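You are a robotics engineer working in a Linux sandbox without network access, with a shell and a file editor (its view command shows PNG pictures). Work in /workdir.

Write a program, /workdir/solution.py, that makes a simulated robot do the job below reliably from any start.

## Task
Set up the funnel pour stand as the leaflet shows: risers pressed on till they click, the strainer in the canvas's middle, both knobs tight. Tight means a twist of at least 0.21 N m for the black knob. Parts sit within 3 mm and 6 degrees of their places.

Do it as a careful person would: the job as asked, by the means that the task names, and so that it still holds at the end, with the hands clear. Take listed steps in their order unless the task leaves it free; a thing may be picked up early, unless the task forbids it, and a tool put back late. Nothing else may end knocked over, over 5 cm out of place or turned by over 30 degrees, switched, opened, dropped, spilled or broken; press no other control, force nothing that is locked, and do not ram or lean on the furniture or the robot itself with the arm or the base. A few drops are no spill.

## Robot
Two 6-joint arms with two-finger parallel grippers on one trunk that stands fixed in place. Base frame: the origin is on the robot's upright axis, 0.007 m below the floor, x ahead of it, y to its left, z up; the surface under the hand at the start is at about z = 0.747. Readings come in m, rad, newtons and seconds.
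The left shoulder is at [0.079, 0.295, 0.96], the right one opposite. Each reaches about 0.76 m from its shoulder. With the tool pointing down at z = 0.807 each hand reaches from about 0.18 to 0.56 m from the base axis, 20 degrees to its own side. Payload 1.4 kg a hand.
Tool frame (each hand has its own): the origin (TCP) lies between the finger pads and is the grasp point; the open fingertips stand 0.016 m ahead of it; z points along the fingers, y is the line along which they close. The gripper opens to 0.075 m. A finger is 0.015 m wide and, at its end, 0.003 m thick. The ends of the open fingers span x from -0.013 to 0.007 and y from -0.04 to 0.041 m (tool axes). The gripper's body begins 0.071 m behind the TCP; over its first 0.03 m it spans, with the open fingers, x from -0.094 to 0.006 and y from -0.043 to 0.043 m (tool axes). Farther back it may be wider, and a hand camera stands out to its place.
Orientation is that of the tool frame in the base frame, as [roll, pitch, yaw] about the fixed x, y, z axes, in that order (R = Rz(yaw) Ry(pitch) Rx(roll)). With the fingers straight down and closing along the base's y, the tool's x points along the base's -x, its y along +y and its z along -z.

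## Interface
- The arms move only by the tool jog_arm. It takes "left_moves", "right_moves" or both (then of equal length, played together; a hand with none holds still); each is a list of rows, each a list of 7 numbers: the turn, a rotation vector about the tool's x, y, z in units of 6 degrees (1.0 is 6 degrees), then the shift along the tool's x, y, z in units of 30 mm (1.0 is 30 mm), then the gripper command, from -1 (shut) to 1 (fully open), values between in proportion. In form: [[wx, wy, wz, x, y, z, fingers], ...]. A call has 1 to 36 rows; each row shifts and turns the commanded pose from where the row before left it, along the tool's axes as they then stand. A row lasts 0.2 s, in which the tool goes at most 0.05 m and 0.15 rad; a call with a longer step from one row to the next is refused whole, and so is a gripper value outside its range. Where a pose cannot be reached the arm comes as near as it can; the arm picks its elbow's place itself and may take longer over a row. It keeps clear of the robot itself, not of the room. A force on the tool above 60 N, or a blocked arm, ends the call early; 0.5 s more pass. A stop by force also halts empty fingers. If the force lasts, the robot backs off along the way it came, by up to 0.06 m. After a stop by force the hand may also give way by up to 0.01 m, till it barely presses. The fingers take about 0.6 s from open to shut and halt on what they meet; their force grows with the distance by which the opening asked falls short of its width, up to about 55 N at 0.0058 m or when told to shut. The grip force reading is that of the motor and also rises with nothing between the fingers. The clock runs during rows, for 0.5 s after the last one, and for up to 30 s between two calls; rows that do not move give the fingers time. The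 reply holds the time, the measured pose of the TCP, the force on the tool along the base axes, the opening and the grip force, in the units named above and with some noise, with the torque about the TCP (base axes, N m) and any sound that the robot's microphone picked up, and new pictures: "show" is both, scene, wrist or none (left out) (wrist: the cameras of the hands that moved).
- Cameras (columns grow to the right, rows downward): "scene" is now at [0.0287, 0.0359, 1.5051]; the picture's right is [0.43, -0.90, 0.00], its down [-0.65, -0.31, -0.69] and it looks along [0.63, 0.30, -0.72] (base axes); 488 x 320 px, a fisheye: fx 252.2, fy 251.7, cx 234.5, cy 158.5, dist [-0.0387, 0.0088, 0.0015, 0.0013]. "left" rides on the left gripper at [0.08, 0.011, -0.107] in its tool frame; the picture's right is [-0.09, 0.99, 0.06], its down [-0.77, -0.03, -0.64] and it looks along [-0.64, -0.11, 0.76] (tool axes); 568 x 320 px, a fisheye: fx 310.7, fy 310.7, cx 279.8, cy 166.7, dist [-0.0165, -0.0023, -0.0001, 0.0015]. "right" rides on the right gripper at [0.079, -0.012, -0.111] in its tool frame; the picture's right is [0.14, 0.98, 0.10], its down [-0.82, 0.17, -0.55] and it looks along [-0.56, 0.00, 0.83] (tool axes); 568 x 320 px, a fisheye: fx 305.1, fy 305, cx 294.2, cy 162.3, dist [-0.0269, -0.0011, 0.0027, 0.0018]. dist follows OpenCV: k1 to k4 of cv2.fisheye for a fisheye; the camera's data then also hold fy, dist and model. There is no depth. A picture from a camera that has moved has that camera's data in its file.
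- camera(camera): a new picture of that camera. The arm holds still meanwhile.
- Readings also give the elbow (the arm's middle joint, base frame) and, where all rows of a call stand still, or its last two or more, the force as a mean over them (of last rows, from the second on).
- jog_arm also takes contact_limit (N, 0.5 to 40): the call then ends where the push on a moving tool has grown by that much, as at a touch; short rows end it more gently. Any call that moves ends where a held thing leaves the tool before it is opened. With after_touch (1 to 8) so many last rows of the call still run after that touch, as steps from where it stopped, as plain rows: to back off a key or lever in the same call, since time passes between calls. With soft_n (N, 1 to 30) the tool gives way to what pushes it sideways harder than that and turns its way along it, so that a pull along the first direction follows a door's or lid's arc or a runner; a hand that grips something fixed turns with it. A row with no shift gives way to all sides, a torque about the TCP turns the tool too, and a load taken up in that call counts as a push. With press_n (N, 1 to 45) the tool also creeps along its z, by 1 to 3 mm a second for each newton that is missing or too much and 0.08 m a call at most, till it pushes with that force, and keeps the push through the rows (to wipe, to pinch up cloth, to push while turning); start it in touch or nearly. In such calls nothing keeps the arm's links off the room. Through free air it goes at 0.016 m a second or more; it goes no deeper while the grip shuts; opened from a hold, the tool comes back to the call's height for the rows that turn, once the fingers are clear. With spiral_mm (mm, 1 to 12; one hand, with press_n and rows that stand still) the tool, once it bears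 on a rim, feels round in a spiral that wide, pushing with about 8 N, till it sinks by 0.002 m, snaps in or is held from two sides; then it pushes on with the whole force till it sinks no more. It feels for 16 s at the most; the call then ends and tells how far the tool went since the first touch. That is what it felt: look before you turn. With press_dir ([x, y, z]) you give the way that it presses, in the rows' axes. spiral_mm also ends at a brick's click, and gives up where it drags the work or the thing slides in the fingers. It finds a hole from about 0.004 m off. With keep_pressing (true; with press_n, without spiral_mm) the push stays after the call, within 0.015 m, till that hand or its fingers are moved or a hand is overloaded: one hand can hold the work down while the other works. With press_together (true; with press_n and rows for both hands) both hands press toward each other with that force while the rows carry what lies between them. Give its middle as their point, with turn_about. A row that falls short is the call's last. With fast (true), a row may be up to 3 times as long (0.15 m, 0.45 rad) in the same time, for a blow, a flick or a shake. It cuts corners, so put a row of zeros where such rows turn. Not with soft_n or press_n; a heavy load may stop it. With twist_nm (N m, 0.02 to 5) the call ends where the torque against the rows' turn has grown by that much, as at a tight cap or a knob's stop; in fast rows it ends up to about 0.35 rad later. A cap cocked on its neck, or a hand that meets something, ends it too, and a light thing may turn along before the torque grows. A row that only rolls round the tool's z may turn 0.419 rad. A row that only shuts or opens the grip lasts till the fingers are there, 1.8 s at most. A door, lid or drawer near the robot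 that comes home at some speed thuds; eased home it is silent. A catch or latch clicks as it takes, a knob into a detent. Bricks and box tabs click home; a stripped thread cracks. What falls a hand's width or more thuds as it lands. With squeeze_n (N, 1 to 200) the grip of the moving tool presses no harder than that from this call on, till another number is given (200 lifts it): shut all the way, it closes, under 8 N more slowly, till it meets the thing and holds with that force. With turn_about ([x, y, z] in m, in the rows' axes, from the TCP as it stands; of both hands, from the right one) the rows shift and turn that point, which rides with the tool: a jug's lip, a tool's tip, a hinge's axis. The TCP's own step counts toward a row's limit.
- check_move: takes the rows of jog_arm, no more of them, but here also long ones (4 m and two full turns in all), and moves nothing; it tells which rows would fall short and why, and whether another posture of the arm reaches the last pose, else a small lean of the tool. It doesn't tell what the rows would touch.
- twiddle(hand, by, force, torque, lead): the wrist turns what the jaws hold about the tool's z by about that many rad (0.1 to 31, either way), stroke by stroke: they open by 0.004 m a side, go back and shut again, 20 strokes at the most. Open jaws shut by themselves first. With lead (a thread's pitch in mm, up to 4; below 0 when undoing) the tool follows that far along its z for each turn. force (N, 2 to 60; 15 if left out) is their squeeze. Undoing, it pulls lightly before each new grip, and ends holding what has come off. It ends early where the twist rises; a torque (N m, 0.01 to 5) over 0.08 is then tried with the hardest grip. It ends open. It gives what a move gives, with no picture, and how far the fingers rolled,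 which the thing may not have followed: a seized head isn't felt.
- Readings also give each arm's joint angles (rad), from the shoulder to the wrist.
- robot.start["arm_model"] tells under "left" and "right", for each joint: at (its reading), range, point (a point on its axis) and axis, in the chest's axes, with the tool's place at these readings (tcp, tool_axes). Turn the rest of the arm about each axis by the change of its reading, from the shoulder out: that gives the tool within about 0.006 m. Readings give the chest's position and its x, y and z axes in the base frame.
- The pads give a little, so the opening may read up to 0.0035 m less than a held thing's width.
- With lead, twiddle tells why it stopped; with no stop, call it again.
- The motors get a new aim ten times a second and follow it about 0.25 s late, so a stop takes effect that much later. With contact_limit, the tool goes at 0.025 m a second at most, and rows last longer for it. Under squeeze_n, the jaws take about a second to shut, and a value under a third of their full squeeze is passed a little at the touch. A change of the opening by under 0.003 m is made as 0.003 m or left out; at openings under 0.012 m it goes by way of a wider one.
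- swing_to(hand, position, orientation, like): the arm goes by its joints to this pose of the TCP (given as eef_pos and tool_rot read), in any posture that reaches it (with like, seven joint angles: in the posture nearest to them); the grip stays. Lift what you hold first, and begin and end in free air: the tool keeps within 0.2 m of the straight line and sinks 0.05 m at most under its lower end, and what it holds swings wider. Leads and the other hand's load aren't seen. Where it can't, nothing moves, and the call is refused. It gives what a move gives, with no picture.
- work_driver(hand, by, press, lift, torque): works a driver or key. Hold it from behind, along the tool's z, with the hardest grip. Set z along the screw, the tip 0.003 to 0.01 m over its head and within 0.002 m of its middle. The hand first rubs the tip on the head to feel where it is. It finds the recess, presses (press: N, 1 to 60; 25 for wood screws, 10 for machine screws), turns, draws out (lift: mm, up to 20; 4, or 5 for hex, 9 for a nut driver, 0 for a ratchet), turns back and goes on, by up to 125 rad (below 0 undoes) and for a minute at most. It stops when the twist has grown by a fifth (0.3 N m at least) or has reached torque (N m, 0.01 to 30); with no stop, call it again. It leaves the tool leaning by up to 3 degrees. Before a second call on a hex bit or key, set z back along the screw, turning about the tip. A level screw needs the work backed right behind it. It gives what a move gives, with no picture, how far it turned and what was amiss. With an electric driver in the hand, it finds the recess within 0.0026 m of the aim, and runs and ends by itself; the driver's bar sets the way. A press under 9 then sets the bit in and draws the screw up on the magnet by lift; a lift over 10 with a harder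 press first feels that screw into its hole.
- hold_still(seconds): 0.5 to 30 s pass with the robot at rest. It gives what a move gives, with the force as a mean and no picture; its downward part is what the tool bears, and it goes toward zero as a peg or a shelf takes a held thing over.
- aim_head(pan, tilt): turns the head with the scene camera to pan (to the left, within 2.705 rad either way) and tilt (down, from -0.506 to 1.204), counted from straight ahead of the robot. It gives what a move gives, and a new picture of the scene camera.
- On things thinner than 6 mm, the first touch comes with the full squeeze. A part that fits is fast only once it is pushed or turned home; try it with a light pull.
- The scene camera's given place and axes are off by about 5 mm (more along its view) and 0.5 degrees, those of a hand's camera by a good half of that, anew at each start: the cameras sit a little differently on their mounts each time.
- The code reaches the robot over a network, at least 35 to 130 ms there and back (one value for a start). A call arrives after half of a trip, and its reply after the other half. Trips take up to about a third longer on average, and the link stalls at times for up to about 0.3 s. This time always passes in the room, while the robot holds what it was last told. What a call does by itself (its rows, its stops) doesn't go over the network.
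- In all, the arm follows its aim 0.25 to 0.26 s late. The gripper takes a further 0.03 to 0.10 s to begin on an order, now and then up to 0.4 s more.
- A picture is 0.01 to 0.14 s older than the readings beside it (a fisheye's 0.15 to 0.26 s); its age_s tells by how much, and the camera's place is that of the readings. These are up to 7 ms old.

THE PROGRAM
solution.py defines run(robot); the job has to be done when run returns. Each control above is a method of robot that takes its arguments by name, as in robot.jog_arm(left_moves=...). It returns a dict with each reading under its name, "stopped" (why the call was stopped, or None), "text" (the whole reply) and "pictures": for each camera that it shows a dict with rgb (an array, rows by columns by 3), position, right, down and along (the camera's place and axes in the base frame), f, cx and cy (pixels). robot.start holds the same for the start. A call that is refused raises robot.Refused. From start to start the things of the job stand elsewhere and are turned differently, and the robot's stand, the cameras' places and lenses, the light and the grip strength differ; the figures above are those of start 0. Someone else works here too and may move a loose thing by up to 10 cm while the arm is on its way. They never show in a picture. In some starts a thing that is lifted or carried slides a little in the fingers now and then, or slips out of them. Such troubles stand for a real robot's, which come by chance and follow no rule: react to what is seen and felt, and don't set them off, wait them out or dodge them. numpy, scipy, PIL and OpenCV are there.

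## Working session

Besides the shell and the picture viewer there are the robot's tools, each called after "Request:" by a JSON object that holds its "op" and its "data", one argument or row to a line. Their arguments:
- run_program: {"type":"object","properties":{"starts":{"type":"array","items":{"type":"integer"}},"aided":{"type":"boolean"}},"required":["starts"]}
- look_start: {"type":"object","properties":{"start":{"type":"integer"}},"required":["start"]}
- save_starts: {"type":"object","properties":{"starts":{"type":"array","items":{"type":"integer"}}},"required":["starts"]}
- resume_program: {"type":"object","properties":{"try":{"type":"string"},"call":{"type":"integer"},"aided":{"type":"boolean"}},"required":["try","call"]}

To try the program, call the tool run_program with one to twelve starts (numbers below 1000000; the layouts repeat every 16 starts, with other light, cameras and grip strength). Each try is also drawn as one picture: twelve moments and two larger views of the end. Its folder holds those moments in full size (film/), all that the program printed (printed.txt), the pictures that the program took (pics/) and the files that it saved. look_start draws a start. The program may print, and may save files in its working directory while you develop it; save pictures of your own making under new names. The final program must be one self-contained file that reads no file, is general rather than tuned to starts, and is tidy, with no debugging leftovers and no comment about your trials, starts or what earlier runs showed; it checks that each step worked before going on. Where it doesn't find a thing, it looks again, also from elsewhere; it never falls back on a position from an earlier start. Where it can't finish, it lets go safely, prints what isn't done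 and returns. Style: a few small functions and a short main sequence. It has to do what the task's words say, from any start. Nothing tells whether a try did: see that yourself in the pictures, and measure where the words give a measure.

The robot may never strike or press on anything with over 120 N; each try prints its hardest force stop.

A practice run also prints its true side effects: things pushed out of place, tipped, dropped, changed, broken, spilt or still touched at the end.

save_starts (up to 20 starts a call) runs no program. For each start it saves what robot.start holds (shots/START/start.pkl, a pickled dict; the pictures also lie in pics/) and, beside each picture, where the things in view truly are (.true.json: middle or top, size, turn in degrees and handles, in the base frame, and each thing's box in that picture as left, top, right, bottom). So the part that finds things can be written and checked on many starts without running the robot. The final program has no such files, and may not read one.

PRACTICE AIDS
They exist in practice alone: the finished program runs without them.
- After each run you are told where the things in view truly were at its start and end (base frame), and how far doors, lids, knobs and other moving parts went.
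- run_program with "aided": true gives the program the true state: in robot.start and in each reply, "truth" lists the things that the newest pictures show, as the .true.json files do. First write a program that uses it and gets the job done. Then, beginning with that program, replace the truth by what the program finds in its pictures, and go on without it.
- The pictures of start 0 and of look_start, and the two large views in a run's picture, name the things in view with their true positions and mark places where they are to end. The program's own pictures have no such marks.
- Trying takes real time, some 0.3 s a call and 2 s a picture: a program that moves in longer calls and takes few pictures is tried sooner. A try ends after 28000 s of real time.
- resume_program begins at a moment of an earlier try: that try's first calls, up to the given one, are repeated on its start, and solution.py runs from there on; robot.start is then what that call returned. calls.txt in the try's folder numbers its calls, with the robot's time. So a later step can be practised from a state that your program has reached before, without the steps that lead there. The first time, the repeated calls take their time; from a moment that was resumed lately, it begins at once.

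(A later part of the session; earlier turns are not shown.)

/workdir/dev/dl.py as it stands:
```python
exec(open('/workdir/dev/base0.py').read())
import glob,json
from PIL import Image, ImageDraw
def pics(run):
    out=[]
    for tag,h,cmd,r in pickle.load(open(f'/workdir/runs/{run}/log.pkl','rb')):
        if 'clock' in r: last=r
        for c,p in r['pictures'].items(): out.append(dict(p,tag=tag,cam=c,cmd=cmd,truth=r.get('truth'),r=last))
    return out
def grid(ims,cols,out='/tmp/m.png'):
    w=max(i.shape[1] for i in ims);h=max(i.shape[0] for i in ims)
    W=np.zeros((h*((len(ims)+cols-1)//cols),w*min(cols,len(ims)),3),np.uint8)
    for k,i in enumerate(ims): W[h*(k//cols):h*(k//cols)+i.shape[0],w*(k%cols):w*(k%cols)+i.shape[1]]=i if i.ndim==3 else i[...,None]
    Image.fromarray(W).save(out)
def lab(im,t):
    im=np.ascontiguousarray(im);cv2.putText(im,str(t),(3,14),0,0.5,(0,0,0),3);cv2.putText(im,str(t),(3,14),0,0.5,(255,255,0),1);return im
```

```bash
cd /workdir && wc -l src/*.py dev/*.py && cat src/a_geom.py src/b_view.py
```

```text
  144 src/a_geom.py
  138 src/b_view.py
  133 src/c_models.py
  146 src/d_arm.py
   84 src/e_bench.py
   10 dev/a5.py
    7 dev/a6.py
   11 dev/armdata2.py
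   32 dev/armfit.py
   23 dev/armfit2.py
   29 dev/armfit3.py
   98 dev/base0.py
    8 dev/check.py
   15 dev/crops.py
   16 dev/dl.py
   14 dev/e1.py
   20 dev/e2.py
   42 dev/e3.py
   18 dev/e4.py
   16 dev/e5.py
   23 dev/e6.py
   27 dev/e7.py
   15 dev/e8.py
   13 dev/e9.py
   48 dev/fitfinger.py
   24 dev/fitpan.py
   24 dev/fitpan2.py
   30 dev/fitparts.py
   39 dev/hook.py
   16 dev/mont.py
   28 dev/reach.py
   16 dev/selfc.py
    6 dev/tail.py
   69 dev/vz.py
 1382 total
import itertools

import cv2
import numpy as np
from scipy.optimize import least_squares
from scipy.spatial import ConvexHull
from scipy.spatial.transform import Rotation

cv2.setNumThreads(1)
MM, DEG = 0.001, np.pi / 180
X, Y, Z = np.eye(3)
norm, inv = np.linalg.norm, np.linalg.inv


# ---------------------------------------------------------------- poses

def unit(v):
    return v / np.maximum(norm(v, axis=-1, keepdims=True), 1e-12)


def shift(*offset):
    T = np.eye(4)
    T[:3, 3] = np.ravel(offset)
    return T


def turn(rotvec):
    T = np.eye(4)
    T[:3, :3] = cv2.Rodrigues(np.asarray(rotvec, float))[0]
    return T


def spin(axis, angles):
    """Turns about one axis, for one angle or an array of them."""
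    K = np.zeros((4, 4))
    K[:3, :3] = np.cross(np.eye(3), axis)
    angles = np.asarray(angles)[..., None, None]
    return np.eye(4) + np.sin(angles) * K + (1 - np.cos(angles)) * (K @ K)


def rotvec(T):
    R = T[:3, :3]
    if np.trace(R) > 2.9999:
        return np.array([R[2, 1] - R[1, 2], R[0, 2] - R[2, 0], R[1, 0] - R[0, 1]]) / 2
    return cv2.Rodrigues(np.ascontiguousarray(R))[0].ravel()


def frame(x, y, z, origin=(0, 0, 0)):
    return np.vstack([np.column_stack([x, y, z, origin]), [0, 0, 0, 1]])


def apply(T, points):
    return points @ np.swapaxes(T[..., :3, :3], -1, -2) + (T[:3, 3] if T.ndim == 2 else T[..., None, :3, 3])


def nudged(T, step):
    """T shifted by step[:3] and turned about its own origin by step[3:], both in the outer axes."""
    out = turn(step[3:]) @ T
    out[:3, 3] = T[:3, 3] + step[:3]
    return out


def gap(A, B):
    """The step that nudges A onto B."""
    return np.concatenate([B[:3, 3] - A[:3, 3], rotvec(B[:3, :3] @ A[:3, :3].T)])


def angle(a, b):
    return np.arccos(np.clip(unit(a) @ unit(b), -1, 1))


# ---------------------------------------------------------------- shapes (given in mm)

def box(x, y, z):
    """Corners of a box; each argument is a (low, high) pair or a half width."""
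    spans = [(-s, s) if np.isscalar(s) else s for s in (x, y, z)]
    return np.array(list(itertools.product(*spans)), float)


def ring(radius, z, x=0.0, y=0.0, sides=24):
    a = (np.arange(sides) + 0.5) * 2 * np.pi / sides
    return np.column_stack([x + radius * np.cos(a), y + radius * np.sin(a), np.full(sides, z)])


def hole(radius, z, facing=Z, **where):
    rim = ring(radius, z, **where)
    return np.vstack([rim, rim[:1]]), facing


def lathe(*profile, **where):
    return np.vstack([ring(radius, z, **where) for radius, z in profile])


class Shape:
    """A union of convex pieces. Marks are lines (points, outward normal) on it; open shells hide nothing."""

    def __init__(self, pieces, marks=(), shells=(), step=4.0):
        self.planes, edges = [], []
        for points in [*pieces, *shells]:
            hull = ConvexHull(points)
            self.planes.append(np.unique(hull.equations.round(4), axis=0) * [1, 1, 1, MM])
            normals = hull.equations[:, :3]
            for face, (corners, others) in enumerate(zip(hull.simplices, hull.neighbors)):
                for k, other in enumerate(others):
                    if other > face and normals[face] @ normals[other] < 0.99999:
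                        a, b = points[np.delete(corners, k)]
                        edges.append((a, b, normals[face], normals[other], normals[face] @ normals[other] < 0.6))
        del self.planes[len(pieces):]
        for line, normal in marks:
            edges += [(a, b, normal, normal, True) for a, b in zip(line, line[1:])]
        rows = []
        for a, b, first, second, sharp in edges:
            n = int(np.ceil(norm(b - a) / step - 0.01))
            rows += [[*(a + (b - a) * (i + 0.5) / n) * MM, *(b - a) / n * MM, *first, *second, sharp] for i in range(n)]
        self.points, self.tangents, self.first, self.second, sharp = np.hsplit(np.array(rows), [3, 6, 9, 12])
        self.sharp = sharp[:, 0] > 0
        self.corners = np.vstack([*pieces, *shells, *(line for line, _ in marks)]) * MM
        self.centre = (self.corners.max(axis=0) + self.corners.min(axis=0)) / 2
        self.half = np.ptp(self.corners, axis=0) / 2
        self.radius = norm(self.corners - self.centre, axis=1).max()

    def distance(self, points):
        """Roughly how far each point lies outside."""
        return np.min([(points @ p[:, :3].T + p[:, 3]).max(axis=1) for p in self.planes], axis=0)

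    def hides(self, points, eye, grow=-0.3 * MM):
        hidden = np.zeros(len(points), bool)
        near = norm(np.cross(unit(points - eye), self.centre - eye), axis=1) < self.radius + 2 * MM
        for p in self.planes if near.any() else ():
            rate = (eye - points[near]) @ p[:, :3].T + 1e-12
            t = (grow - points[near] @ p[:, :3].T - p[:, 3]) / rate
            hidden[near] |= np.where(rate < 0, t, 0).max(axis=1, initial=0) < np.where(rate > 0, t, 1).min(axis=1, initial=1)
        return hidden

    def facing(self, eye):
        first, second = (((eye - self.points) * n).sum(axis=1) > 0 for n in (self.first, self.second))
        return np.flatnonzero((first != second) | (self.sharp & first))

    def outline(self, eye):
        """Indices of the edge samples that show from a place."""
        index = self.facing(eye)
        return index[~self.hides(self.points[index], eye)]


# ---------------------------------------------------------------- pictures

OPPONENT = np.array([[0.33, 0.33, 0.33], [1.0, -1.0, 0.0], [0.4, 0.4, -0.8]], np.float32)


class View:
    """One picture, with its lens, the camera's pose and the things (shape, pose) that may block it."""

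    def __init__(self, picture):
        self.rgb = np.ascontiguousarray(picture["rgb"][..., :3], np.float32)
        self.size = np.array(self.rgb.shape[1::-1])
        self.focal = np.array([picture["f"], picture.get("fy", picture["f"])])
        self.centre = np.array([picture["cx"], picture["cy"]])
        self.lens = np.r_[np.asarray(picture["dist"])[::-1], 1.0]
        self.pose = frame(picture["right"], picture["down"], picture["along"], picture["position"])
        self.blockers = []
        smooth = cv2.GaussianBlur(self.rgb, (0, 0), 0.8)
        level = cv2.GaussianBlur(self.rgb, (0, 0), 5) + 20
        self.gx, self.gy = (cv2.transform(cv2.Sobel(smooth, -1, a, 1 - a, scale=0.125) / level, OPPONENT)
                            for a in (1, 0))

    def pixels(self, local):
        r = np.maximum(np.hypot(local[..., 0], local[..., 1]), 1e-9)
        theta = np.minimum(np.arctan2(r, local[..., 2]), 1.5)
        return local[..., :2] * (theta * np.polyval(self.lens, theta ** 2) / r)[..., None] * self.focal + self.centre

    def project(self, points):
        return self.pixels(apply(inv(self.pose), points))

    def rays(self, pixels):
        flat = (np.asarray(pixels, float) - self.centre) / self.focal
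        theta = bent = norm(flat, axis=-1, keepdims=True)
        for _ in range(5):
            theta = bent / np.polyval(self.lens, theta ** 2)
        return np.concatenate([unit(flat) * np.sin(theta), np.cos(theta)], axis=-1) @ self.pose[:3, :3].T

    def on_level(self, pixels, z):
        rays = self.rays(pixels)
        return self.pose[:3, 3] + rays * (z - self.pose[2, 3]) / np.minimum(rays[..., 2:], -1e-3)

    def sample(self, image, pixels):
        grid = np.asarray(pixels, np.float32)
        out = cv2.remap(image, grid.reshape(len(grid), -1, 2), None, cv2.INTER_LINEAR, borderMode=cv2.BORDER_REPLICATE)
        return out.reshape(grid.shape[:-1] + image.shape[2:])

    def shows(self, points):
        uv = self.project(points)
        clear = ((uv > 3) & (uv < self.size - 4)).all(axis=1) & (norm((uv - self.centre) / self.focal, axis=1) < 0.98)
        for shape, pose in self.blockers:
            back = inv(pose)
            clear[clear] = ~shape.hides(apply(back, points[clear]), apply(back, self.pose[:3, 3]), 1.0 * MM)
        return clear

    def outline(self, shape, pose):
        """The shape's visible edge samples: own points, pixels, normals in the picture and lengths."""
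        index = shape.outline(apply(inv(pose), self.pose[:3, 3]))
        index = index[self.shows(apply(pose, shape.points[index]))]
        points, half = shape.points[index], shape.tangents[index] / 2
        a, uv, b = self.project(apply(pose, np.array([points - half, points, points + half])))
        return points, uv, unit(b - a) @ [[0, 1], [-1, 0]], np.minimum(norm(b - a, axis=1), 6)

    def edginess(self, pixels, normals):
        """From 0 to 1: how clearly an edge runs across the normals at pixels (samples by places)."""
        gx, gy = self.sample(self.gx, pixels), self.sample(self.gy, pixels)
        nx, ny = normals.T.astype(np.float32)[..., None, None]
        across, along = gx * nx + gy * ny, gx * ny - gy * nx
        size = lambda g: np.sqrt(np.einsum("ijk,ijk->ij", g, g))
        strength = np.maximum(size(across) - 0.7 * size(along), 0)
        return strength / (strength + 0.03)


class Edges:
    """The edges that a picture offers near a shape's outline, and how a pose agrees with them."""

    def __init__(self, view, shape, pose, reach):
        self.view = view
        self.points, self.uv, self.normals, self.length = view.outline(shape, pose)
        steps = np.arange(-reach - 1, reach + 2)
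        e = np.zeros((0, len(steps)))
        if len(self.uv):
            e = view.edginess(self.uv[:, None] + self.normals[:, None] * steps[:, None], self.normals)
        before, here, after = e[:, :-2], e[:, 1:-1], e[:, 2:]
        self.strength = np.where((here >= before) & (here > after), np.maximum(here - 0.12, 0), 0)
        self.offsets = steps[1:-1] + np.clip((after - before) / (4 * here - 2 * before - 2 * after + 1e-6), -0.5, 0.5)

    def travel(self, local_pose):
        return ((self.view.pixels(apply(local_pose, self.points)) - self.uv) * self.normals).sum(axis=1)

    def match(self, travel, width):
        """For each sample: how far off its likeliest edge lies (pixels), and that edge's weight."""
        miss = self.offsets - travel[:, None]
        weight = self.strength * np.exp(-0.5 * (miss / width) ** 2)
        rows, best = np.arange(len(miss)), weight.argmax(axis=1)
        return miss[rows, best], weight[rows, best]


def fit(views, shape, pose, slack, prior=None, widths=(5, 2.5, 1.3)):
    """Fits a shape's edges to pictures. slack is the prior pose's uncertainty (three shifts, three turns).

    Returns the pose, a score from 0 to 1 and the information matrix that the pictures gave."""
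    prior = pose if prior is None else prior
    stiffness = np.diag(1 / np.square(slack))
    for width in widths:
        found = [Edges(view, shape, pose, int(2 * width + 2)) for view in views]
        for _ in range(4):
            info, pull, score, total = np.zeros((6, 6)), np.zeros(6), 0.0, 10.0
            trials = [pose] + [nudged(pose, 1e-5 * e) for e in np.eye(6)]
            for edges in found:
                back = inv(edges.view.pose)
                travel = np.array([edges.travel(back @ T) for T in trials])
                slope = (travel[1:] - travel[0]) / 1e-5
                miss, weight = edges.match(travel[0], width)
                weighted = slope * weight * edges.length / (6 * width ** 2)
                info, pull = info + weighted @ slope.T, pull + weighted @ miss
                score, total = score + weight @ edges.length, total + edges.length.sum()
            pose = nudged(pose, np.linalg.solve(info + stiffness, pull + stiffness @ gap(pose, prior)))
    return pose, score / total, info


def slide(view, shape, pose, reach, count=1):
    """The best shifts of the shape's outline over the picture, as turns about the camera."""
    _, uv, normals, length = view.outline(shape, pose)
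    if len(uv) < 8:
        return [np.eye(4)]
    keep = slice(None, None, 1 + len(uv) // 200)
    uv, normals, length = uv[keep], normals[keep], length[keep]
    eye, rays = view.pose[:3, 3], view.rays(uv)
    middle = unit(rays.mean(axis=0))
    first = unit(np.cross(middle, view.pose[:3, 0]))
    axes = np.array([first, np.cross(middle, first)]) / view.focal[0]
    flow = np.stack([view.project(eye + rays + np.cross(axis, rays)) - uv for axis in axes], axis=1)
    steps = np.arange(-(reach // 2), reach // 2 + 1) * 2.0
    grid = np.stack(np.meshgrid(steps, steps), axis=-1).reshape(-1, 2)
    score = (length @ view.edginess(uv[:, None] + grid @ flow, normals)).reshape(len(steps), -1).astype(np.float32)
    peaks = np.where(score >= cv2.dilate(score, np.ones((5, 5))), score, 0).ravel()
    return [shift(eye) @ turn(grid[i] @ axes) @ shift(-eye) for i in np.argsort(-peaks)[:count]]
```

```bash
cd /workdir && cat src/c_models.py src/d_arm.py
```

```text
# ---------------------------------------------------------------- the robot's shape and joints

FINGER_OUTLINE = np.array([(6.0, 23.1, -63), (8.2, 22.3, -52.7), (7.6, 6.35, -12.9), (7.4, 1.8, 13.4),
                           (5.5, 0.05, 16.85), (-7.15, -0.45, 13.3), (-41.7, 1.2, -27.4)])
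FINGER_TIP = np.array([(7, 0, 16), (7, 2, 16), (-7, 0, 15), (-7, 2, 15), (7, 2, -65), (7, 14, -65), (-74, 2, -65)])
FINGER_ROOT = np.array([(7.5, 1, -12), (7.5, 6, -12), (8, 23, -53), (8, 23, -70), (8, 3, -70), (-40, 3, -70)])
FINGERS = {side: Shape([piece * [1, side, 1] for piece in (FINGER_TIP, FINGER_ROOT)]) for side in (1, -1)}
SLIDE = Shape([box((-94, -18), 58, (-90, -60)), box((-20, 8), (-60, 0), (-80, -61))])

# Balls (x, y, z, radius) that fill the moving parts, for keeping clear of things.
FINGER_BALLS = MM * np.array([(5, 1, 14, 2), (-5, 1, 13, 2), (3.5, 1, 4, 3.5), (-11, 1, 4, 3.5), (2, 2, -8, 5),
                              (-10, 2, -8, 5), (-20, 2, -8, 5), (0, 5, -22, 7), (-16, 4, -22, 6), (-31, 3, -22, 6),
                              (-2, 8, -38, 10), (-24, 7, -38, 9), (-44, 4, -38, 8), (-4, 12, -56, 12),
                              (-30, 11, -56, 11), (-58, 9, -56, 10), (-84, 6, -66, 10)])
HAND_BALLS = MM * np.array([(x, y, -80, 15) for x in (-79, -44, -9) for y in (-31, 0, 31)]
                           + [(-44, 0, z, 31) for z in (-110, -140, -170)]
                           + [(20, 0, -105, 14), (50, 0, -110, 14), (88, -12, -118, 24), (88, 12, -118, 24)])
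WRIST_BALLS = MM * np.array([(0, 0, 0, 36), (-20, 0, 40, 34), (-45, 0, 74, 34)])
FOREARM_BALLS = MM * np.array([(-60, 0, z, 33) for z in (60, 110, 160, 205)])

JOINT_LOW = np.array([-2.583, -1.535, 0.3, -1.535, 0.035, -2.059])
JOINT_HIGH = np.array([3.019, 2.059, 3.054, 1.535, 3.106, 2.059])
DOWN = turn(np.pi * Y)


def hand_blockers(tool, width):
    return [(SLIDE, tool)] + [(FINGERS[side], tool @ shift(side * width / 2 * Y)) for side in FINGERS]


def finger_outline(width):
    return Shape([], [((FINGER_OUTLINE + width / MM / 2 * Y) * [1, side, 1], X) for side in (1, -1)], step=2)


def links(side, q):
    """The poses of forearm, wrist and tool at joint angles q, for the right (side 1) or left (-1) arm."""
    q = np.moveaxis(q, -1, 0)
    shoulder = shift(0.06, -0.3 * side, 0.96) @ spin(Z, side * q[0]) @ shift(0.02 * X) @ spin(Y, q[1])
    forearm = shoulder @ shift(0.264 * Z) @ spin(Y, q[2])
    wrist = forearm @ shift(-0.06, 0, 0.245) @ spin(Y, q[3])
    roll = wrist @ shift(0.074 * Z) @ spin(X, side * (q[4] - np.pi / 2)) @ spin(Z, side * q[5])
    return forearm, wrist, roll @ shift(0.044, 0, 0.1663)


def joint_angles(side, tool):
    """The inverse of links. A pose out of reach gives an elbow angle below its limit."""
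    R = tool[..., :3, :3]
    x, y, z = np.moveaxis(tool[..., :3, 3] - R @ [0.044, 0, 0.1663] - [0.06, -0.3 * side, 0.96], -1, 0)
    heading = np.arctan2(y, x)
    R = spin(Z, -heading)[..., :3, :3] @ R
    pitch = np.arctan2(R[..., 0, 2], R[..., 2, 2]) % (2 * np.pi)
    yaw, roll = -np.arcsin(R[..., 1, 2].clip(-1, 1)), np.arctan2(R[..., 1, 0], R[..., 1, 1])
    out, up = np.hypot(x, y) - 0.02 - 0.074 * np.sin(pitch), z - 0.074 * np.cos(pitch)
    upper, fore = 0.264, np.hypot(0.06, 0.245)
    bend = np.arccos(((out ** 2 + up ** 2 - upper ** 2 - fore ** 2) / (2 * upper * fore)).clip(-1, 1))
    shoulder = np.arctan2(out, up) - np.arctan2(fore * np.sin(bend), upper + fore * np.cos(bend))
    elbow = bend + np.arctan2(0.06, 0.245)
    return np.stack([side * heading, shoulder, elbow, pitch - shoulder - elbow, np.pi / 2 + side * yaw, side * roll], -1)


def body_room(q):
    """How far the arm stays from the beam under the shoulders, beyond the distance that the robot insists on."""
    forearm, _, tool = links(1, q)
    balls = MM * np.array([(96, 0, -138, 45), (-30, 0, -86, 123), (-44, 0, -166, 62), (0, 0, 0, 76), (-30, 0, 245, 85), (-30, 0, 120, 88)])
    centres = np.concatenate([apply(tool, balls[:4, :3]), apply(forearm, balls[4:, :3])], axis=-2)
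    outside = np.maximum(abs(centres - 0.824 * Z) - [0.119, 0.371, 0.04], 0)
    return (norm(outside, axis=-1) - balls[:, 3]).min(axis=-1)


def strain(q):
    """A cost that grows as joints near their limits."""
    room = np.minimum(q - JOINT_LOW, JOINT_HIGH - q)
    return np.where(room.min(axis=-1) > 0.05, 40 * (np.maximum(0.25 - room, 0) ** 2).sum(axis=-1), np.inf)


# ---------------------------------------------------------------- the kit

def grips(points, tilts, depth, leans=(0,)):
    """Tool poses in a part's frame that close along its y on a point, depth ahead of the TCP."""
    return np.array([shift(np.array(point) * MM) @ spin(X, lean * DEG) @ spin(Y, tilt * DEG) @ DOWN @ shift(-depth * MM * Z)
                     for point in points for lean in leans for tilt in tilts])


def lying(tilt, height, middle):
    """A resting pose: the part's axis tilted, with the point at `middle` along it at `height`."""
    return shift(height * MM * Z) @ spin(Y, tilt * DEG) @ shift(-middle * MM * Z)


class Kind:
    """What is known of a sort of thing. `sides` counts its equal turns about its own z."""

    def __init__(self, shape, sides, rests=(), grips=None, width=0.0, squeeze=200):
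        self.shape, self.sides, self.grips, self.width, self.squeeze = shape, sides, grips, width * MM, squeeze
        self.spins = spin(Z, np.arange(sides) * 2 * np.pi / sides)
        self.rests = [np.eye(4), *rests]
        self.body = shape


ROUND = 24
PAN_FLOOR, POST_LENGTH, SPAN, PEG = 8.5, 126.0, 125.0, 42.0
PAN_FITTINGS = ([box((s * SPAN - 17, s * SPAN + 17), 17, (PAN_FLOOR, 34)) for s in (-1, 1)]
                + [lathe((4.05, PAN_FLOOR), (4.05, 18.2), x=a * PEG, y=b * PEG, sides=12) for a in (-1, 1) for b in (-1, 1)]
                + [box(60, (-95.4, -90.3), (11.6, 20))])
SOCKET_MOUTHS = [hole(14.55, 34, x=s * SPAN, sides=4) for s in (-1, 1)]
PAN_RIM = np.vstack([lathe((10, 0), (12, 17), (11, 19), x=a * 142.3, y=b * 82.8, sides=16) for a in (-1, 1) for b in (-1, 1)])
PAN_DETAIL = Shape(PAN_FITTINGS, SOCKET_MOUTHS, step=3)
PAN_BODY = Shape([*PAN_FITTINGS, box(155, 95, (0, PAN_FLOOR))]
                 + [box(*span, (0, 20)) * [s, s, 1] for s in (-1, 1) for span in ((155, (89, 95)), ((149, 155), 95))])
PAN = Kind(Shape(PAN_FITTINGS, SOCKET_MOUTHS, [PAN_RIM], step=8), 1)
STAND = Kind(Shape([box(100, 30, (0, 4)), box(100, 22, (4, 36))], [hole(10, 36, x=x) for x in (-70, 0, 70)], step=8), 2)
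TRESTLE = Shape([box(100, 45, (0, 14))])
REST = Shape([lathe((55, 0), (55, 36))])

RISER = Kind(Shape([lathe((15, 0), (15, 30)), lathe((6.7, 30), (6.7, 36.5), (3.8, 39))], [hole(4.5, 0, -Z)]), ROUND,
             [lying(90, 15, 19.5)], grips([(0, 0, 18)], np.arange(-135, 136, 7.5), 6), 30)
KNOB = Kind(Shape([lathe((17.2, 4), (17.2, 16), sides=8), lathe((9, 0), (9, 4))], [hole(4.3, 16), hole(4.3, 0, -Z)]), 8,
            [], grips([(0, 0, 11.5)], np.arange(-67.5, 46, 7.5), 8), 32, 25)
STRAINER = Kind(Shape([lathe((18.6, 0), (25.8, 24.5))]), ROUND,
                [], grips([(0, 0, 24)], np.arange(-60, 46, 7.5), 5), 51.5, 7)
FUNNEL = Kind(Shape([lathe((3.8, 0), (8.9, 16), (8.9, 25)), lathe((12.4, 25), (12.4, 27), (23, 51), (23, 66))]), ROUND,
              [lying(71, 14.3, 33), lying(180, 33, 33)], grips([(0, 0, 58)], np.arange(-120, 121, 7.5), 4), 46, 12)
POST = Kind(Shape([box(10, 10, (0, POST_LENGTH)), lathe((3.7, POST_LENGTH), (3.7, 140), (2.6, 142), sides=12)], step=6), 4,
            [lying(90, 10, 71)], grips([(0, 0, 70), (0, 0, 100)], np.arange(-127.5, 128, 7.5), 9), 20)
BRIDGE = Kind(Shape([box(145, 17.8, (0, 10))], [hole(4.5, 10, x=x) for x in (-SPAN, SPAN)]
                    + [hole(9.6, 10, x=x) for x in (-56, 0, 56)], step=8), 2,
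              [], grips([(x, 0, 5) for x in (-28, 0, 28)], np.arange(-45, 46, 15), 8, (0, -15, 15)), 36)
CANVAS_EDGE = [shift(x * MM, y * MM, 8.5 * MM) @ spin(Z, heading * DEG) @ spin(Y, np.pi / 2) @ spin(Z, roll * DEG)
               for x, y in ((-65, -30), (-65, 0), (-65, 30)) for heading in range(-30, 31, 15) for roll in (-90, 90)]
CANVAS = Kind(Shape([box(75, 75, (0, 17))], step=8), 4, [], np.array(CANVAS_EDGE), 17)
CANVAS.spins = np.array([side @ shift(-0.065, 0, 0.0085) @ spin(Y, dip * DEG) @ shift(0.065, 0, -0.0085)
                         for side in CANVAS.spins for dip in (6, 10, 14)])
PAN.body = PAN_BODY


# ---------------------------------------------------------------- the arms

OPEN = 0.075
FRICTION = np.array([3, 20, 12, 14, 10, 10]) / 1000  # rad by which a joint's command leads before it moves
RAISE = np.array([0, -0.1, 0, 0.1, 0, 0])
OUTLOOKS = np.array([spin(Z, heading * DEG) @ spin(X, lean * DEG) @ spin(Y, tilt * DEG) @ DOWN
                     for heading in range(0, 360, 15) for tilt in range(-30, 46, 15) for lean in range(-60, 61, 20)])


class Trouble(Exception):
    """A step didn't work; the part's job starts over from a fresh look."""


class Arm:
    """One arm. Joint angles q are as its motors read them; tool poses are where the tool truly is."""

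    def __init__(self, robot, name, bench):
        self.robot, self.name, self.bench = robot, name, bench
        self.side = 1 if name == "right" else -1
        self.error = np.zeros(9)
        self.note(robot.start)
        self.aim, self.opening, self.held, self.hold = self.q, OPEN, None, None
        self.parked = joint_angles(self.side, shift(0.16, -0.54 * self.side, 1.0) @ spin(Z, -1.1 * self.side) @ DOWN)
        self.mount = inv(self.tool) @ View(robot.start["pictures"][name]).pose

    def note(self, reply):
        self.reply, self.width = reply, reply[self.name + "_gripper_width"]
        roll, pitch, yaw = reply[self.name + "_tool_rot"]
        self.reading = shift(reply[self.name + "_eef_pos"]) @ spin(Z, yaw) @ spin(Y, pitch) @ spin(X, roll)
        self.q = joint_angles(self.side, self.reading)

    def frames(self, q):
        return [shift(self.error[6:]) @ link for link in links(self.side, q + self.error[:6])]

    def joints(self, tool):
        return joint_angles(self.side, shift(-self.error[6:]) @ tool) - self.error[:6]

    @property
    def tool(self):
        return self.frames(self.q)[2]

    def room(self, q, opening, ignore=None, load=None):
        """Each ball's clearance at joint angles q, in units of what a ball of its size should have."""
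        forearm, wrist, tool = self.frames(q)
        finger = FINGER_BALLS + [0, opening / 2, 0, 0]
        hand = np.vstack([HAND_BALLS, finger, finger * [1, -1, 1, 1], np.zeros((0, 4)) if load is None else load])
        groups = (tool, hand), (wrist, WRIST_BALLS), (forearm, FOREARM_BALLS)
        centres = np.concatenate([apply(pose, balls[:, :3]) for pose, balls in groups], axis=1)
        radii = np.concatenate([balls[:, 3] for _, balls in groups])
        room = (self.bench.distance(centres, radii + 0.03, ignore) - radii) / (4 * MM + 0.4 * radii)
        return np.column_stack([room, (body_room(q) - 0.01) / 0.02])

    def effort(self, tools, opening, ignore=None):
        """A cost for each tool pose; infinite where it is out of reach or in something's way."""
        q = self.joints(tools)
        cost = strain(q)
        fine = np.isfinite(cost)
        if fine.any():
            room = self.room(q[fine], opening, ignore)
            cost[fine] += np.where(room.min(axis=1) > 0.05, (np.maximum(1 - room, 0) ** 2).sum(axis=1), np.inf)
        return cost

    def jog(self, aims, **options):
        """Sends the commanded pose through these joint angles, one row each."""
        poses = links(self.side, np.array([self.aim, *aims]))[2]
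        rows = [np.r_[rotvec(step) / (6 * DEG), step[:3, 3] / 0.03, 2 * self.opening / OPEN - 1].tolist()
                for step in inv(poses[:-1]) @ poses[1:]]
        self.aim = aims[-1]
        for first in range(0, len(rows), 36):
            self.note(self.robot.jog_arm(**{self.name + "_moves": rows[first:first + 36]}, show="none", **options))
            if self.reply["stopped"]:
                break
        return self.reply

    def relax(self):
        """Puts the commanded pose where the tool is."""
        self.aim = self.q
        self.note(self.robot.swing_to(hand=self.name, position=self.reading[:3, 3].tolist(), like=np.insert(self.q, 2, 0).tolist(),
                                      orientation=Rotation.from_matrix(self.reading[:3, :3]).as_euler("xyz").tolist()))

    def follow(self, path, pace=0.035, **options):
        """Moves through joint angles, at pace metres a row, with each joint's command leading by its friction."""
        aims, here, lead = [self.aim], self.q, (self.aim - self.q).clip(-2.5 * FRICTION, 2.5 * FRICTION)
        for q in path:
            sense = np.sign(q - here) * (abs(q - here) > 0.1 * FRICTION)
            lead = np.where(sense == 0, lead, sense * np.maximum(sense * lead, FRICTION))
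            aims += list(np.linspace(here, q, 2 + int(abs(q - here).max() / 0.05)) + lead)
            here = q
        aims = np.array(aims)
        poses = links(self.side, aims)[2]
        steps = np.array([gap(a, b) for a, b in zip(poses, poses[1:])])
        along = np.r_[0, np.cumsum(np.maximum(norm(steps[:, :3], axis=1) / pace, norm(steps[:, 3:], axis=1) / 0.13) + 1e-9)]
        marks = along[-1] - np.r_[np.arange(1.0, along[-1])[::-1], 0.4, 0.1, 0, 0]
        reply = self.jog(np.column_stack([np.interp(marks, along, joint) for joint in aims.T]), **options)
        if reply["stopped"]:
            self.relax()
            if not options:
                raise Trouble(reply["stopped"])
        return reply

    def move(self, tool, pace=0.02, **options):
        """Moves the tool in a straight line."""
        step = gap(self.tool, tool)
        parts = np.linspace(0, 1, 2 + int(norm(step[:3]) / 0.03 + norm(step[3:]) / 0.2))[1:]
        return self.follow([self.joints(nudged(self.tool, step * part)) for part in parts], pace, **options)

    def travel(self, goal):
        """Goes to joint angles by the lowest way that clears everything."""
        load = None
        if self.held:
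            points = self.held.kind.shape.points
            load = np.insert(apply(self.hold, points[::1 + len(points) // 60]), 3, 2 * MM, axis=1)
        ways = []
        for up, down in sorted(itertools.product((0, 1, 2, 3, 5, 7), repeat=2), key=sum):
            vias = [(q + k * RAISE).clip(JOINT_LOW + 0.04, JOINT_HIGH - 0.04) for q, k in ((self.q, up), (goal, down)) if k]
            path = [self.q, *vias, goal]
            q = np.vstack([np.linspace(a, b, 2 + int(abs(b - a).max() / 0.04)) for a, b in zip(path, path[1:])])
            room = self.room(q, self.width, self.held, load).min(axis=1)
            along = np.r_[0, np.cumsum(abs(np.diff(q, axis=0)).max(axis=1))]
            wanted = np.minimum(np.minimum(room[0] + 3 * along, room[-1] + 3 * (along[-1] - along)) - 0.1, 2.0)
            ways.append((np.maximum(wanted - room, 0).sum(), path[1:]))
            if ways[-1][0] == 0:
                break
        self.follow(min(ways, key=lambda way: way[0])[1])

    def grip(self, opening, squeeze=200):
        self.opening = min(opening, OPEN)
        self.jog([self.aim], squeeze_n=squeeze)

    def look(self):
        view = View(self.robot.camera(camera=self.name)["pictures"][self.name])
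        view.pose, view.blockers = self.tool @ self.mount, hand_blockers(self.tool, self.width)
        return view

    def outlooks(self, point, distance):
        """Joint angles from which the camera sees a point beyond the fingertips, with a cost for each."""
        sight = unit(0.03 * Z - self.mount[:3, 3])
        tools = np.concatenate([shift(point) @ OUTLOOKS @ shift(-self.mount[:3, 3] - far * distance * sight) for far in (1, 1.3, 1.7)])
        q = self.joints(tools)
        cost = np.repeat([0, 0.8, 2], len(OUTLOOKS)) + 4 * (1 + tools[:, 2, :3] @ sight) + 0.15 * abs(q - self.q).max(axis=1)
        best = np.argsort(cost + strain(q))[:300]
        cost = cost[best] + self.effort(shift(-0.02 * Z) @ tools[best], OPEN) / 2 + strain(q[best]) / 2
        order = np.argsort(cost)[:np.isfinite(cost).sum()]
        return q[best][order], cost[order]
```

```bash
cd /workdir && cat src/e_bench.py dev/hook.py dev/build.sh dev/e7.py dev/vz.py
```

```text
# ---------------------------------------------------------------- the bench

class Thing:
    def __init__(self, name, kind):
        self.name, self.kind, self.pose, self.placed = name, kind, None, False

    @property
    def centre(self):
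        return apply(self.pose, self.kind.shape.centre)


class Bench:
    """The table, what is on it and the two arms that work there."""

    def __init__(self, robot):
        self.robot, self.table, self.fixtures = robot, 0.74, []
        self.pan = Thing("pan", PAN)
        self.things = [self.pan]
        self.arms = [Arm(robot, name, self) for name in ("right", "left")]

    def obstacles(self, ignore=None):
        return self.fixtures + [(t.kind.body, t.pose) for t in self.things if t is not ignore and t.pose is not None]

    def distance(self, points, reach, ignore=None):
        """How far points lie from the table and from the things that come within reach."""
        room = points[..., 2] - self.table
        for shape, pose in self.obstacles(ignore):
            local = apply(inv(pose), points)
            near = (abs(local - shape.centre) - shape.half).max(axis=-1) < reach
            room[near] = np.minimum(room[near], shape.distance(local[near]))
        return room

    def use(self, arm):
        """Gets every other arm out of the way."""
        for other in self.arms:
            if other is not arm and abs(other.q - other.parked).max() > 0.2:
                other.travel(other.parked)
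        return arm


def sight_pan(bench, arm, reach):
    view, guess = arm.look(), bench.pan.pose
    slack = [0.02] * 3 + [0.1] * 3
    rough = max((fit([view], PAN.shape, move @ guess, slack, widths=(8, 5, 2.5, 1.3))
                 for move in slide(view, PAN.shape, guess, reach, 3)), key=lambda found: found[1])
    pose, score, info = fit([view], PAN_DETAIL, rough[0], slack, widths=(3, 2, 1.3))
    return view, pose, score, info


def calibrate(bench):
    """Finds each arm's joint errors, its camera's seat and the pan's pose from pictures of the pan."""
    first, sightings = bench.pan.pose, []
    spread = np.r_[0.008, 0.008, 0.008, 0.015, np.tile(np.r_[np.array([1, 1.5, 1.5, 2, 2, 4]) * DEG, [1.5 * MM] * 3], 2)]

    def misfit(x):
        values = x * spread
        bench.pan.pose = nudged(first, np.r_[values[:3], 0, 0, values[3]])
        bench.arms[0].error, bench.arms[1].error = values[4:13], values[13:]
        return np.concatenate([x] + [weight @ gap(arm.frames(q)[2] @ arm.mount @ seen, bench.pan.pose) for arm, q, seen, weight in sightings])

    x = np.zeros(len(spread))
    for arm in bench.arms:
        choices, cost = bench.use(arm).outlooks(bench.pan.centre, 0.29)
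        apart, views, given = np.full(len(choices), 2.0), [], arm.mount
        while len(views) < 14:
            goal = choices[np.argmax(apart - 0.3 * cost)]
            apart = np.minimum(apart, norm(choices - goal, axis=1))
            arm.travel(goal)
            view, pose, score, info = sight_pan(bench, arm, 44)
            if score > 0.42:
                noise = 4 * inv(info + np.eye(6)) + np.diag([0.8 * MM] * 3 + [0.3 * DEG] * 3) ** 2
                sightings.append((arm, arm.q, inv(view.pose) @ pose, np.linalg.cholesky(inv(noise)).T))
            log("sight", arm.name, score, gap(pose, bench.pan.pose) * 1000)
            view.pose, view.blockers = given, []
            views.append(view)
            arm.mount = inv(fit(views, finger_outline(OPEN), np.eye(4), [0.003] * 3 + [0.004] * 3, widths=(12, 8, 5, 2.5, 1.3))[0]) @ given
            x = least_squares(misfit, x).x
            misfit(x)
            bench.table = bench.pan.pose[2, 3]
        if sum(s[0] is arm for s in sightings) < 3:
            raise Trouble("the %s hand's camera doesn't find the pan" % arm.name)
    log("calibrated", x, misfit(x)[len(x):].std(), bench.pan.pose[:3, 3])

# ---- development hooks
import pickle, time, traceback
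np.set_printoptions(precision=2, suppress=True, linewidth=220)
LOG, LINES, STATE = [], [], {}
def log(*a):
    LINES.append("%6.1f #%d " % (STATE.get('clock', 0), STATE.get('calls', 0)) + " ".join("%.3f" % x if isinstance(x, float) else str(x) for x in a))
class Spy:
    def __init__(s, robot): s.r = robot; s.start = robot.start; s.Refused = robot.Refused; s.see(robot.start)
    def see(s, r):
        STATE['clock'] = r.get('clock', STATE.get('clock', 0))
        if r.get('truth'): STATE['truth'] = r['truth']
    def __getattr__(s, n):
        def call(**k):
            STATE['calls'] = STATE.get('calls', 0) + 1
            r = getattr(s.r, n)(**k); s.see(r)
            LOG.append(dict(n=n, k=k, r=r, i=STATE['calls']))
            if 'clock' in r:
                extra = [l for l in r['text'].split('\n') if not l.startswith(('clock', 'left_', 'right_', 'chest', 'head', 'left joints', 'right joints'))]
                if extra: log('   >', n, ' | '.join(extra))
            return r
        return call
_look = Arm.look
def look(self):
    v = _look(self); b = self.bench
    LOG[-1].update(pose=v.pose, tool=self.tool, width=self.width, q=self.q, aim=self.aim, mount=self.mount, table=b.table, things=[(t.name, t.pose) for t in b.things], tag=STATE.get('tag'), held=self.held and self.held.name, hold=self.hold)
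    return v
Arm.look = look
def true_pose(t, kind):
    return shift(t['centre']) @ spin(Z, (t['yaw'] + (180 if kind is POST else 0)) * DEG) @ spin(Y, t['tilt'] * DEG) @ shift(-kind.shape.centre[2] * Z)
KINDS = {'drip pan': PAN, 'primed canvas': CANVAS, 'pink strainer': STRAINER, 'square post': POST, 'oak bridge': BRIDGE, 'purple funnel': FUNNEL, 'white funnel': FUNNEL, 'teal funnel': FUNNEL, 'yellow riser': RISER, 'black knob': KNOB, 'funnel stand': STAND}
def wrap(main):
    def run(robot):
        try: main(Spy(robot))
        except Exception: print(traceback.format_exc()[-700:]); log(traceback.format_exc())
        finally:
            log('cpu', time.process_time())
            open('log.txt', 'w').write("\n".join(LINES) + "\n"); pickle.dump(LOG, open('log.pkl', 'wb'))
    return run
#!/bin/bash
cd /workdir; cat src/[a-y]_*.py dev/hook.py dev/$1.py > solution.py; python3 dev/check.py
def main(robot):
    bench = Bench(robot)
    bench.use(None)
    T = {}
    for pan, tilt in ((0.45, 1.0), (-0.45, 1.0), (0, 1.0)):
        for t in robot.aim_head(pan=pan, tilt=tilt)['truth']: T[t['name'], tuple(np.round(t['centre'], 2))] = t
    for t in T.values():
        if t['name'] in KINDS:
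            th = bench.pan if t['name'] == 'drip pan' else Thing(t['name'], KINDS[t['name']])
            th.pose = true_pose(t, th.kind)
            if th is not bench.pan: bench.things.append(th)
    P = bench.pan.pose
    bench.pan.pose = nudged(P, np.r_[0.004, -0.004, 0.005, 0, 0, 0.008]); bench.table = bench.pan.pose[2, 3]
    STATE['tag'] = 'calib'
    calibrate(bench)
    print('pan err', gap(P, bench.pan.pose) * 1000)
    for arm in bench.arms[::-1]:
        bench.use(arm)
        for th in sorted(bench.things[1:], key=lambda t: t.centre[1]):
            if (th.centre[1] > 0.05) == (arm.side < 0):
                STATE['tag'] = th.name
                q, c = arm.outlooks(th.centre, 0.22 + 0.6 * th.kind.shape.radius)
                arm.travel(q[0]); arm.look()
                log(th.name, c[0], 'err', gap(arm.frames(q[0])[2], arm.tool) * 1000, 'lag', (arm.aim - arm.q) * 1000)
    bench.use(None)
    robot.aim_head(pan=0, tilt=1.0)
run = wrap(main)
exec(open('/workdir/dev/dl.py').read())
fk0,ik0=fk,ik
import os
for f in sorted(glob.glob('/workdir/src/[a-y]_*.py')): exec(compile(open(f).read(),f,'exec'))
def draw(view,items,scale=2,crop=None,gamma=0.8,flip=True):
    im=cv2.resize(((view.rgb/255)**gamma*255).astype(np.uint8),None,fx=scale,fy=scale,interpolation=cv2.INTER_CUBIC)
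    cols=[(255,0,0),(0,255,0),(0,80,255),(255,0,255),(0,255,255)]
    for k,(sh,T) in enumerate(items):
        _,uv,n,l=view.outline(sh,T)
        for u,nn,ll in zip(uv,n,l):
            t=np.array([nn[1],-nn[0]])*ll*0.2
            a,b=[tuple(int(round(x*16)) for x in (u+s*t+0.5)*scale-0.5) for s in(-1,1)]
            cv2.line(im,a,b,cols[k%5],1,cv2.LINE_AA,4)
    if crop is not None:
        c=(view.project(np.asarray(crop[0]))+.5)*scale;r=int(crop[1]*scale)
        im=cv2.getRectSubPix(im,(2*r,2*r),(float(int(c[0]))+.5,float(int(c[1]))+.5))
    return np.ascontiguousarray(im[::-1,::-1]) if flip and view.size[0]==568 else im
def tpose(t): return shift(t['centre'])@turn(Z*t['yaw']*DEG)
def rrect(a,b,r,z):
    return np.array([[sx*(a-r)+r*np.cos(t),sy*(b-r)+r*np.sin(t),z] for k,(sx,sy) in enumerate([(1,1),(-1,1),(-1,-1),(1,-1)]) for t in k*np.pi/2+np.linspace(0,np.pi/2,5)])
from scipy.spatial import cKDTree
def bundle(make,par,D,fixed=(),widths=(4,4,3,3,2,2,1.5,1.5,1.2,1.2,1,1),slack=[.02]*3+[.1]*3,sig=3.0):
    """D: list of [views, pose, prior]"""
    keys=[k for k in par if k not in fixed];par=dict(par)
    for w in widths:
        S=make(**par);dP=[]
        for k in keys:
            S2=make(**dict(par,**{k:par[k]+0.002}));d=(S2.points[cKDTree(S2.points).query(S.points)[1]]-S.points)/0.002
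            d[norm(d,axis=1)>0.004]=0;dP.append(d)
        tree=cKDTree(S.points);H=np.eye(len(keys))/sig**2;g=np.zeros(len(keys));sc=[]
        for d in D:
            d[1],s,_=fit(d[0],S,d[1],slack,d[2] if len(d)>2 else None,(w,));sc.append(s);T=d[1]
            A=np.zeros((6+len(keys),)*2);A[:6,:6]=np.diag(1/np.square(slack));b=np.zeros(len(A))
            if len(d)>2:b[:6]=A[:6,:6]@gap(T,d[2])
            for v in d[0]:
                e=Edges(v,S,T,int(2*w+2));B=inv(v.pose)
                if not len(e.uv):continue
                idx=tree.query(e.points)[1]
                J=[e.travel(B@nudged(T,1e-5*x))/1e-5 for x in np.eye(6)]
                J+=[((v.project(apply(T,e.points+0.01*x[idx]))-e.uv)*e.normals).sum(1)/0.01 for x in dP]
                J=np.array(J);m,wt=e.match(np.zeros(len(idx)),w);W=J*wt*e.length/(6*w*w);A+=W@J.T;b+=W@m
            K=A[6:,:6]@inv(A[:6,:6]);H+=A[6:,6:]-K@A[:6,6:];g+=b[6:]-K@b[:6]
        for k,x in zip(keys,np.linalg.solve(H,g)): par[k]=round(float(par[k]+1.5*x),2)
    print(round(np.mean(sc),3),par);return par,sc
def load(run,tags=None):
    """views with finger-calibrated camera; v.tool = reading"""
    P=pics(run);out=[]
    for h in SIDE:
        Q=[p for p in P if p['cam']==h]
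        if not Q: continue
        V=[View(p) for p in Q]
        M=[inv(rd(p['r'],h))@v.pose for p,v in zip(Q,V)];given=nudged(M[0],np.median([gap(M[0],m) for m in M],axis=0))
        W=[View(p) for p in Q[:6]]
        for v in W:v.pose=given
        F=fit(W,finger_outline(.075),np.eye(4),[.003]*3+[.004]*3,widths=(12,8,5,2.5,1.3))[0];mount=inv(F)@given
        for p,v in zip(Q,V):
            v.tool=v.pose@inv(given);v.mount=mount;v.pose=v.tool@mount;v.h=h;v.tag=p['tag'];v.truth=p['truth'];v.r=p['r'];v.cmd=p['cmd']
            v.blockers=hand_blockers(v.tool,p['r'][h+'_gripper_width'])
            if tags is None or p['tag'] in tags: out.append(v)
    return out,P[0]['truth']

def looks(run,tag=None):
    out=[]
    for e in pickle.load(open(f'/workdir/runs/{run}/log.pkl','rb')):
        if 'pose' in e and (tag is None or e['tag']==tag):
            h=e['k']['camera'];v=View(e['r']['pictures'][h]);v.given=v.pose;v.pose=e['pose'];v.h=h;v.e=e;v.tag=e['tag'];v.i=e['i'];v.truth=e['r'].get('truth');v.blockers=hand_blockers(e['tool'],e['width']);out.append(v)
    return out
def true_pose(t, kind):
    return shift(t['centre']) @ spin(Z, (t['yaw'] + (180 if kind is POST else 0)) * DEG) @ spin(Y, t['tilt'] * DEG) @ shift(-kind.shape.centre[2] * Z)
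```

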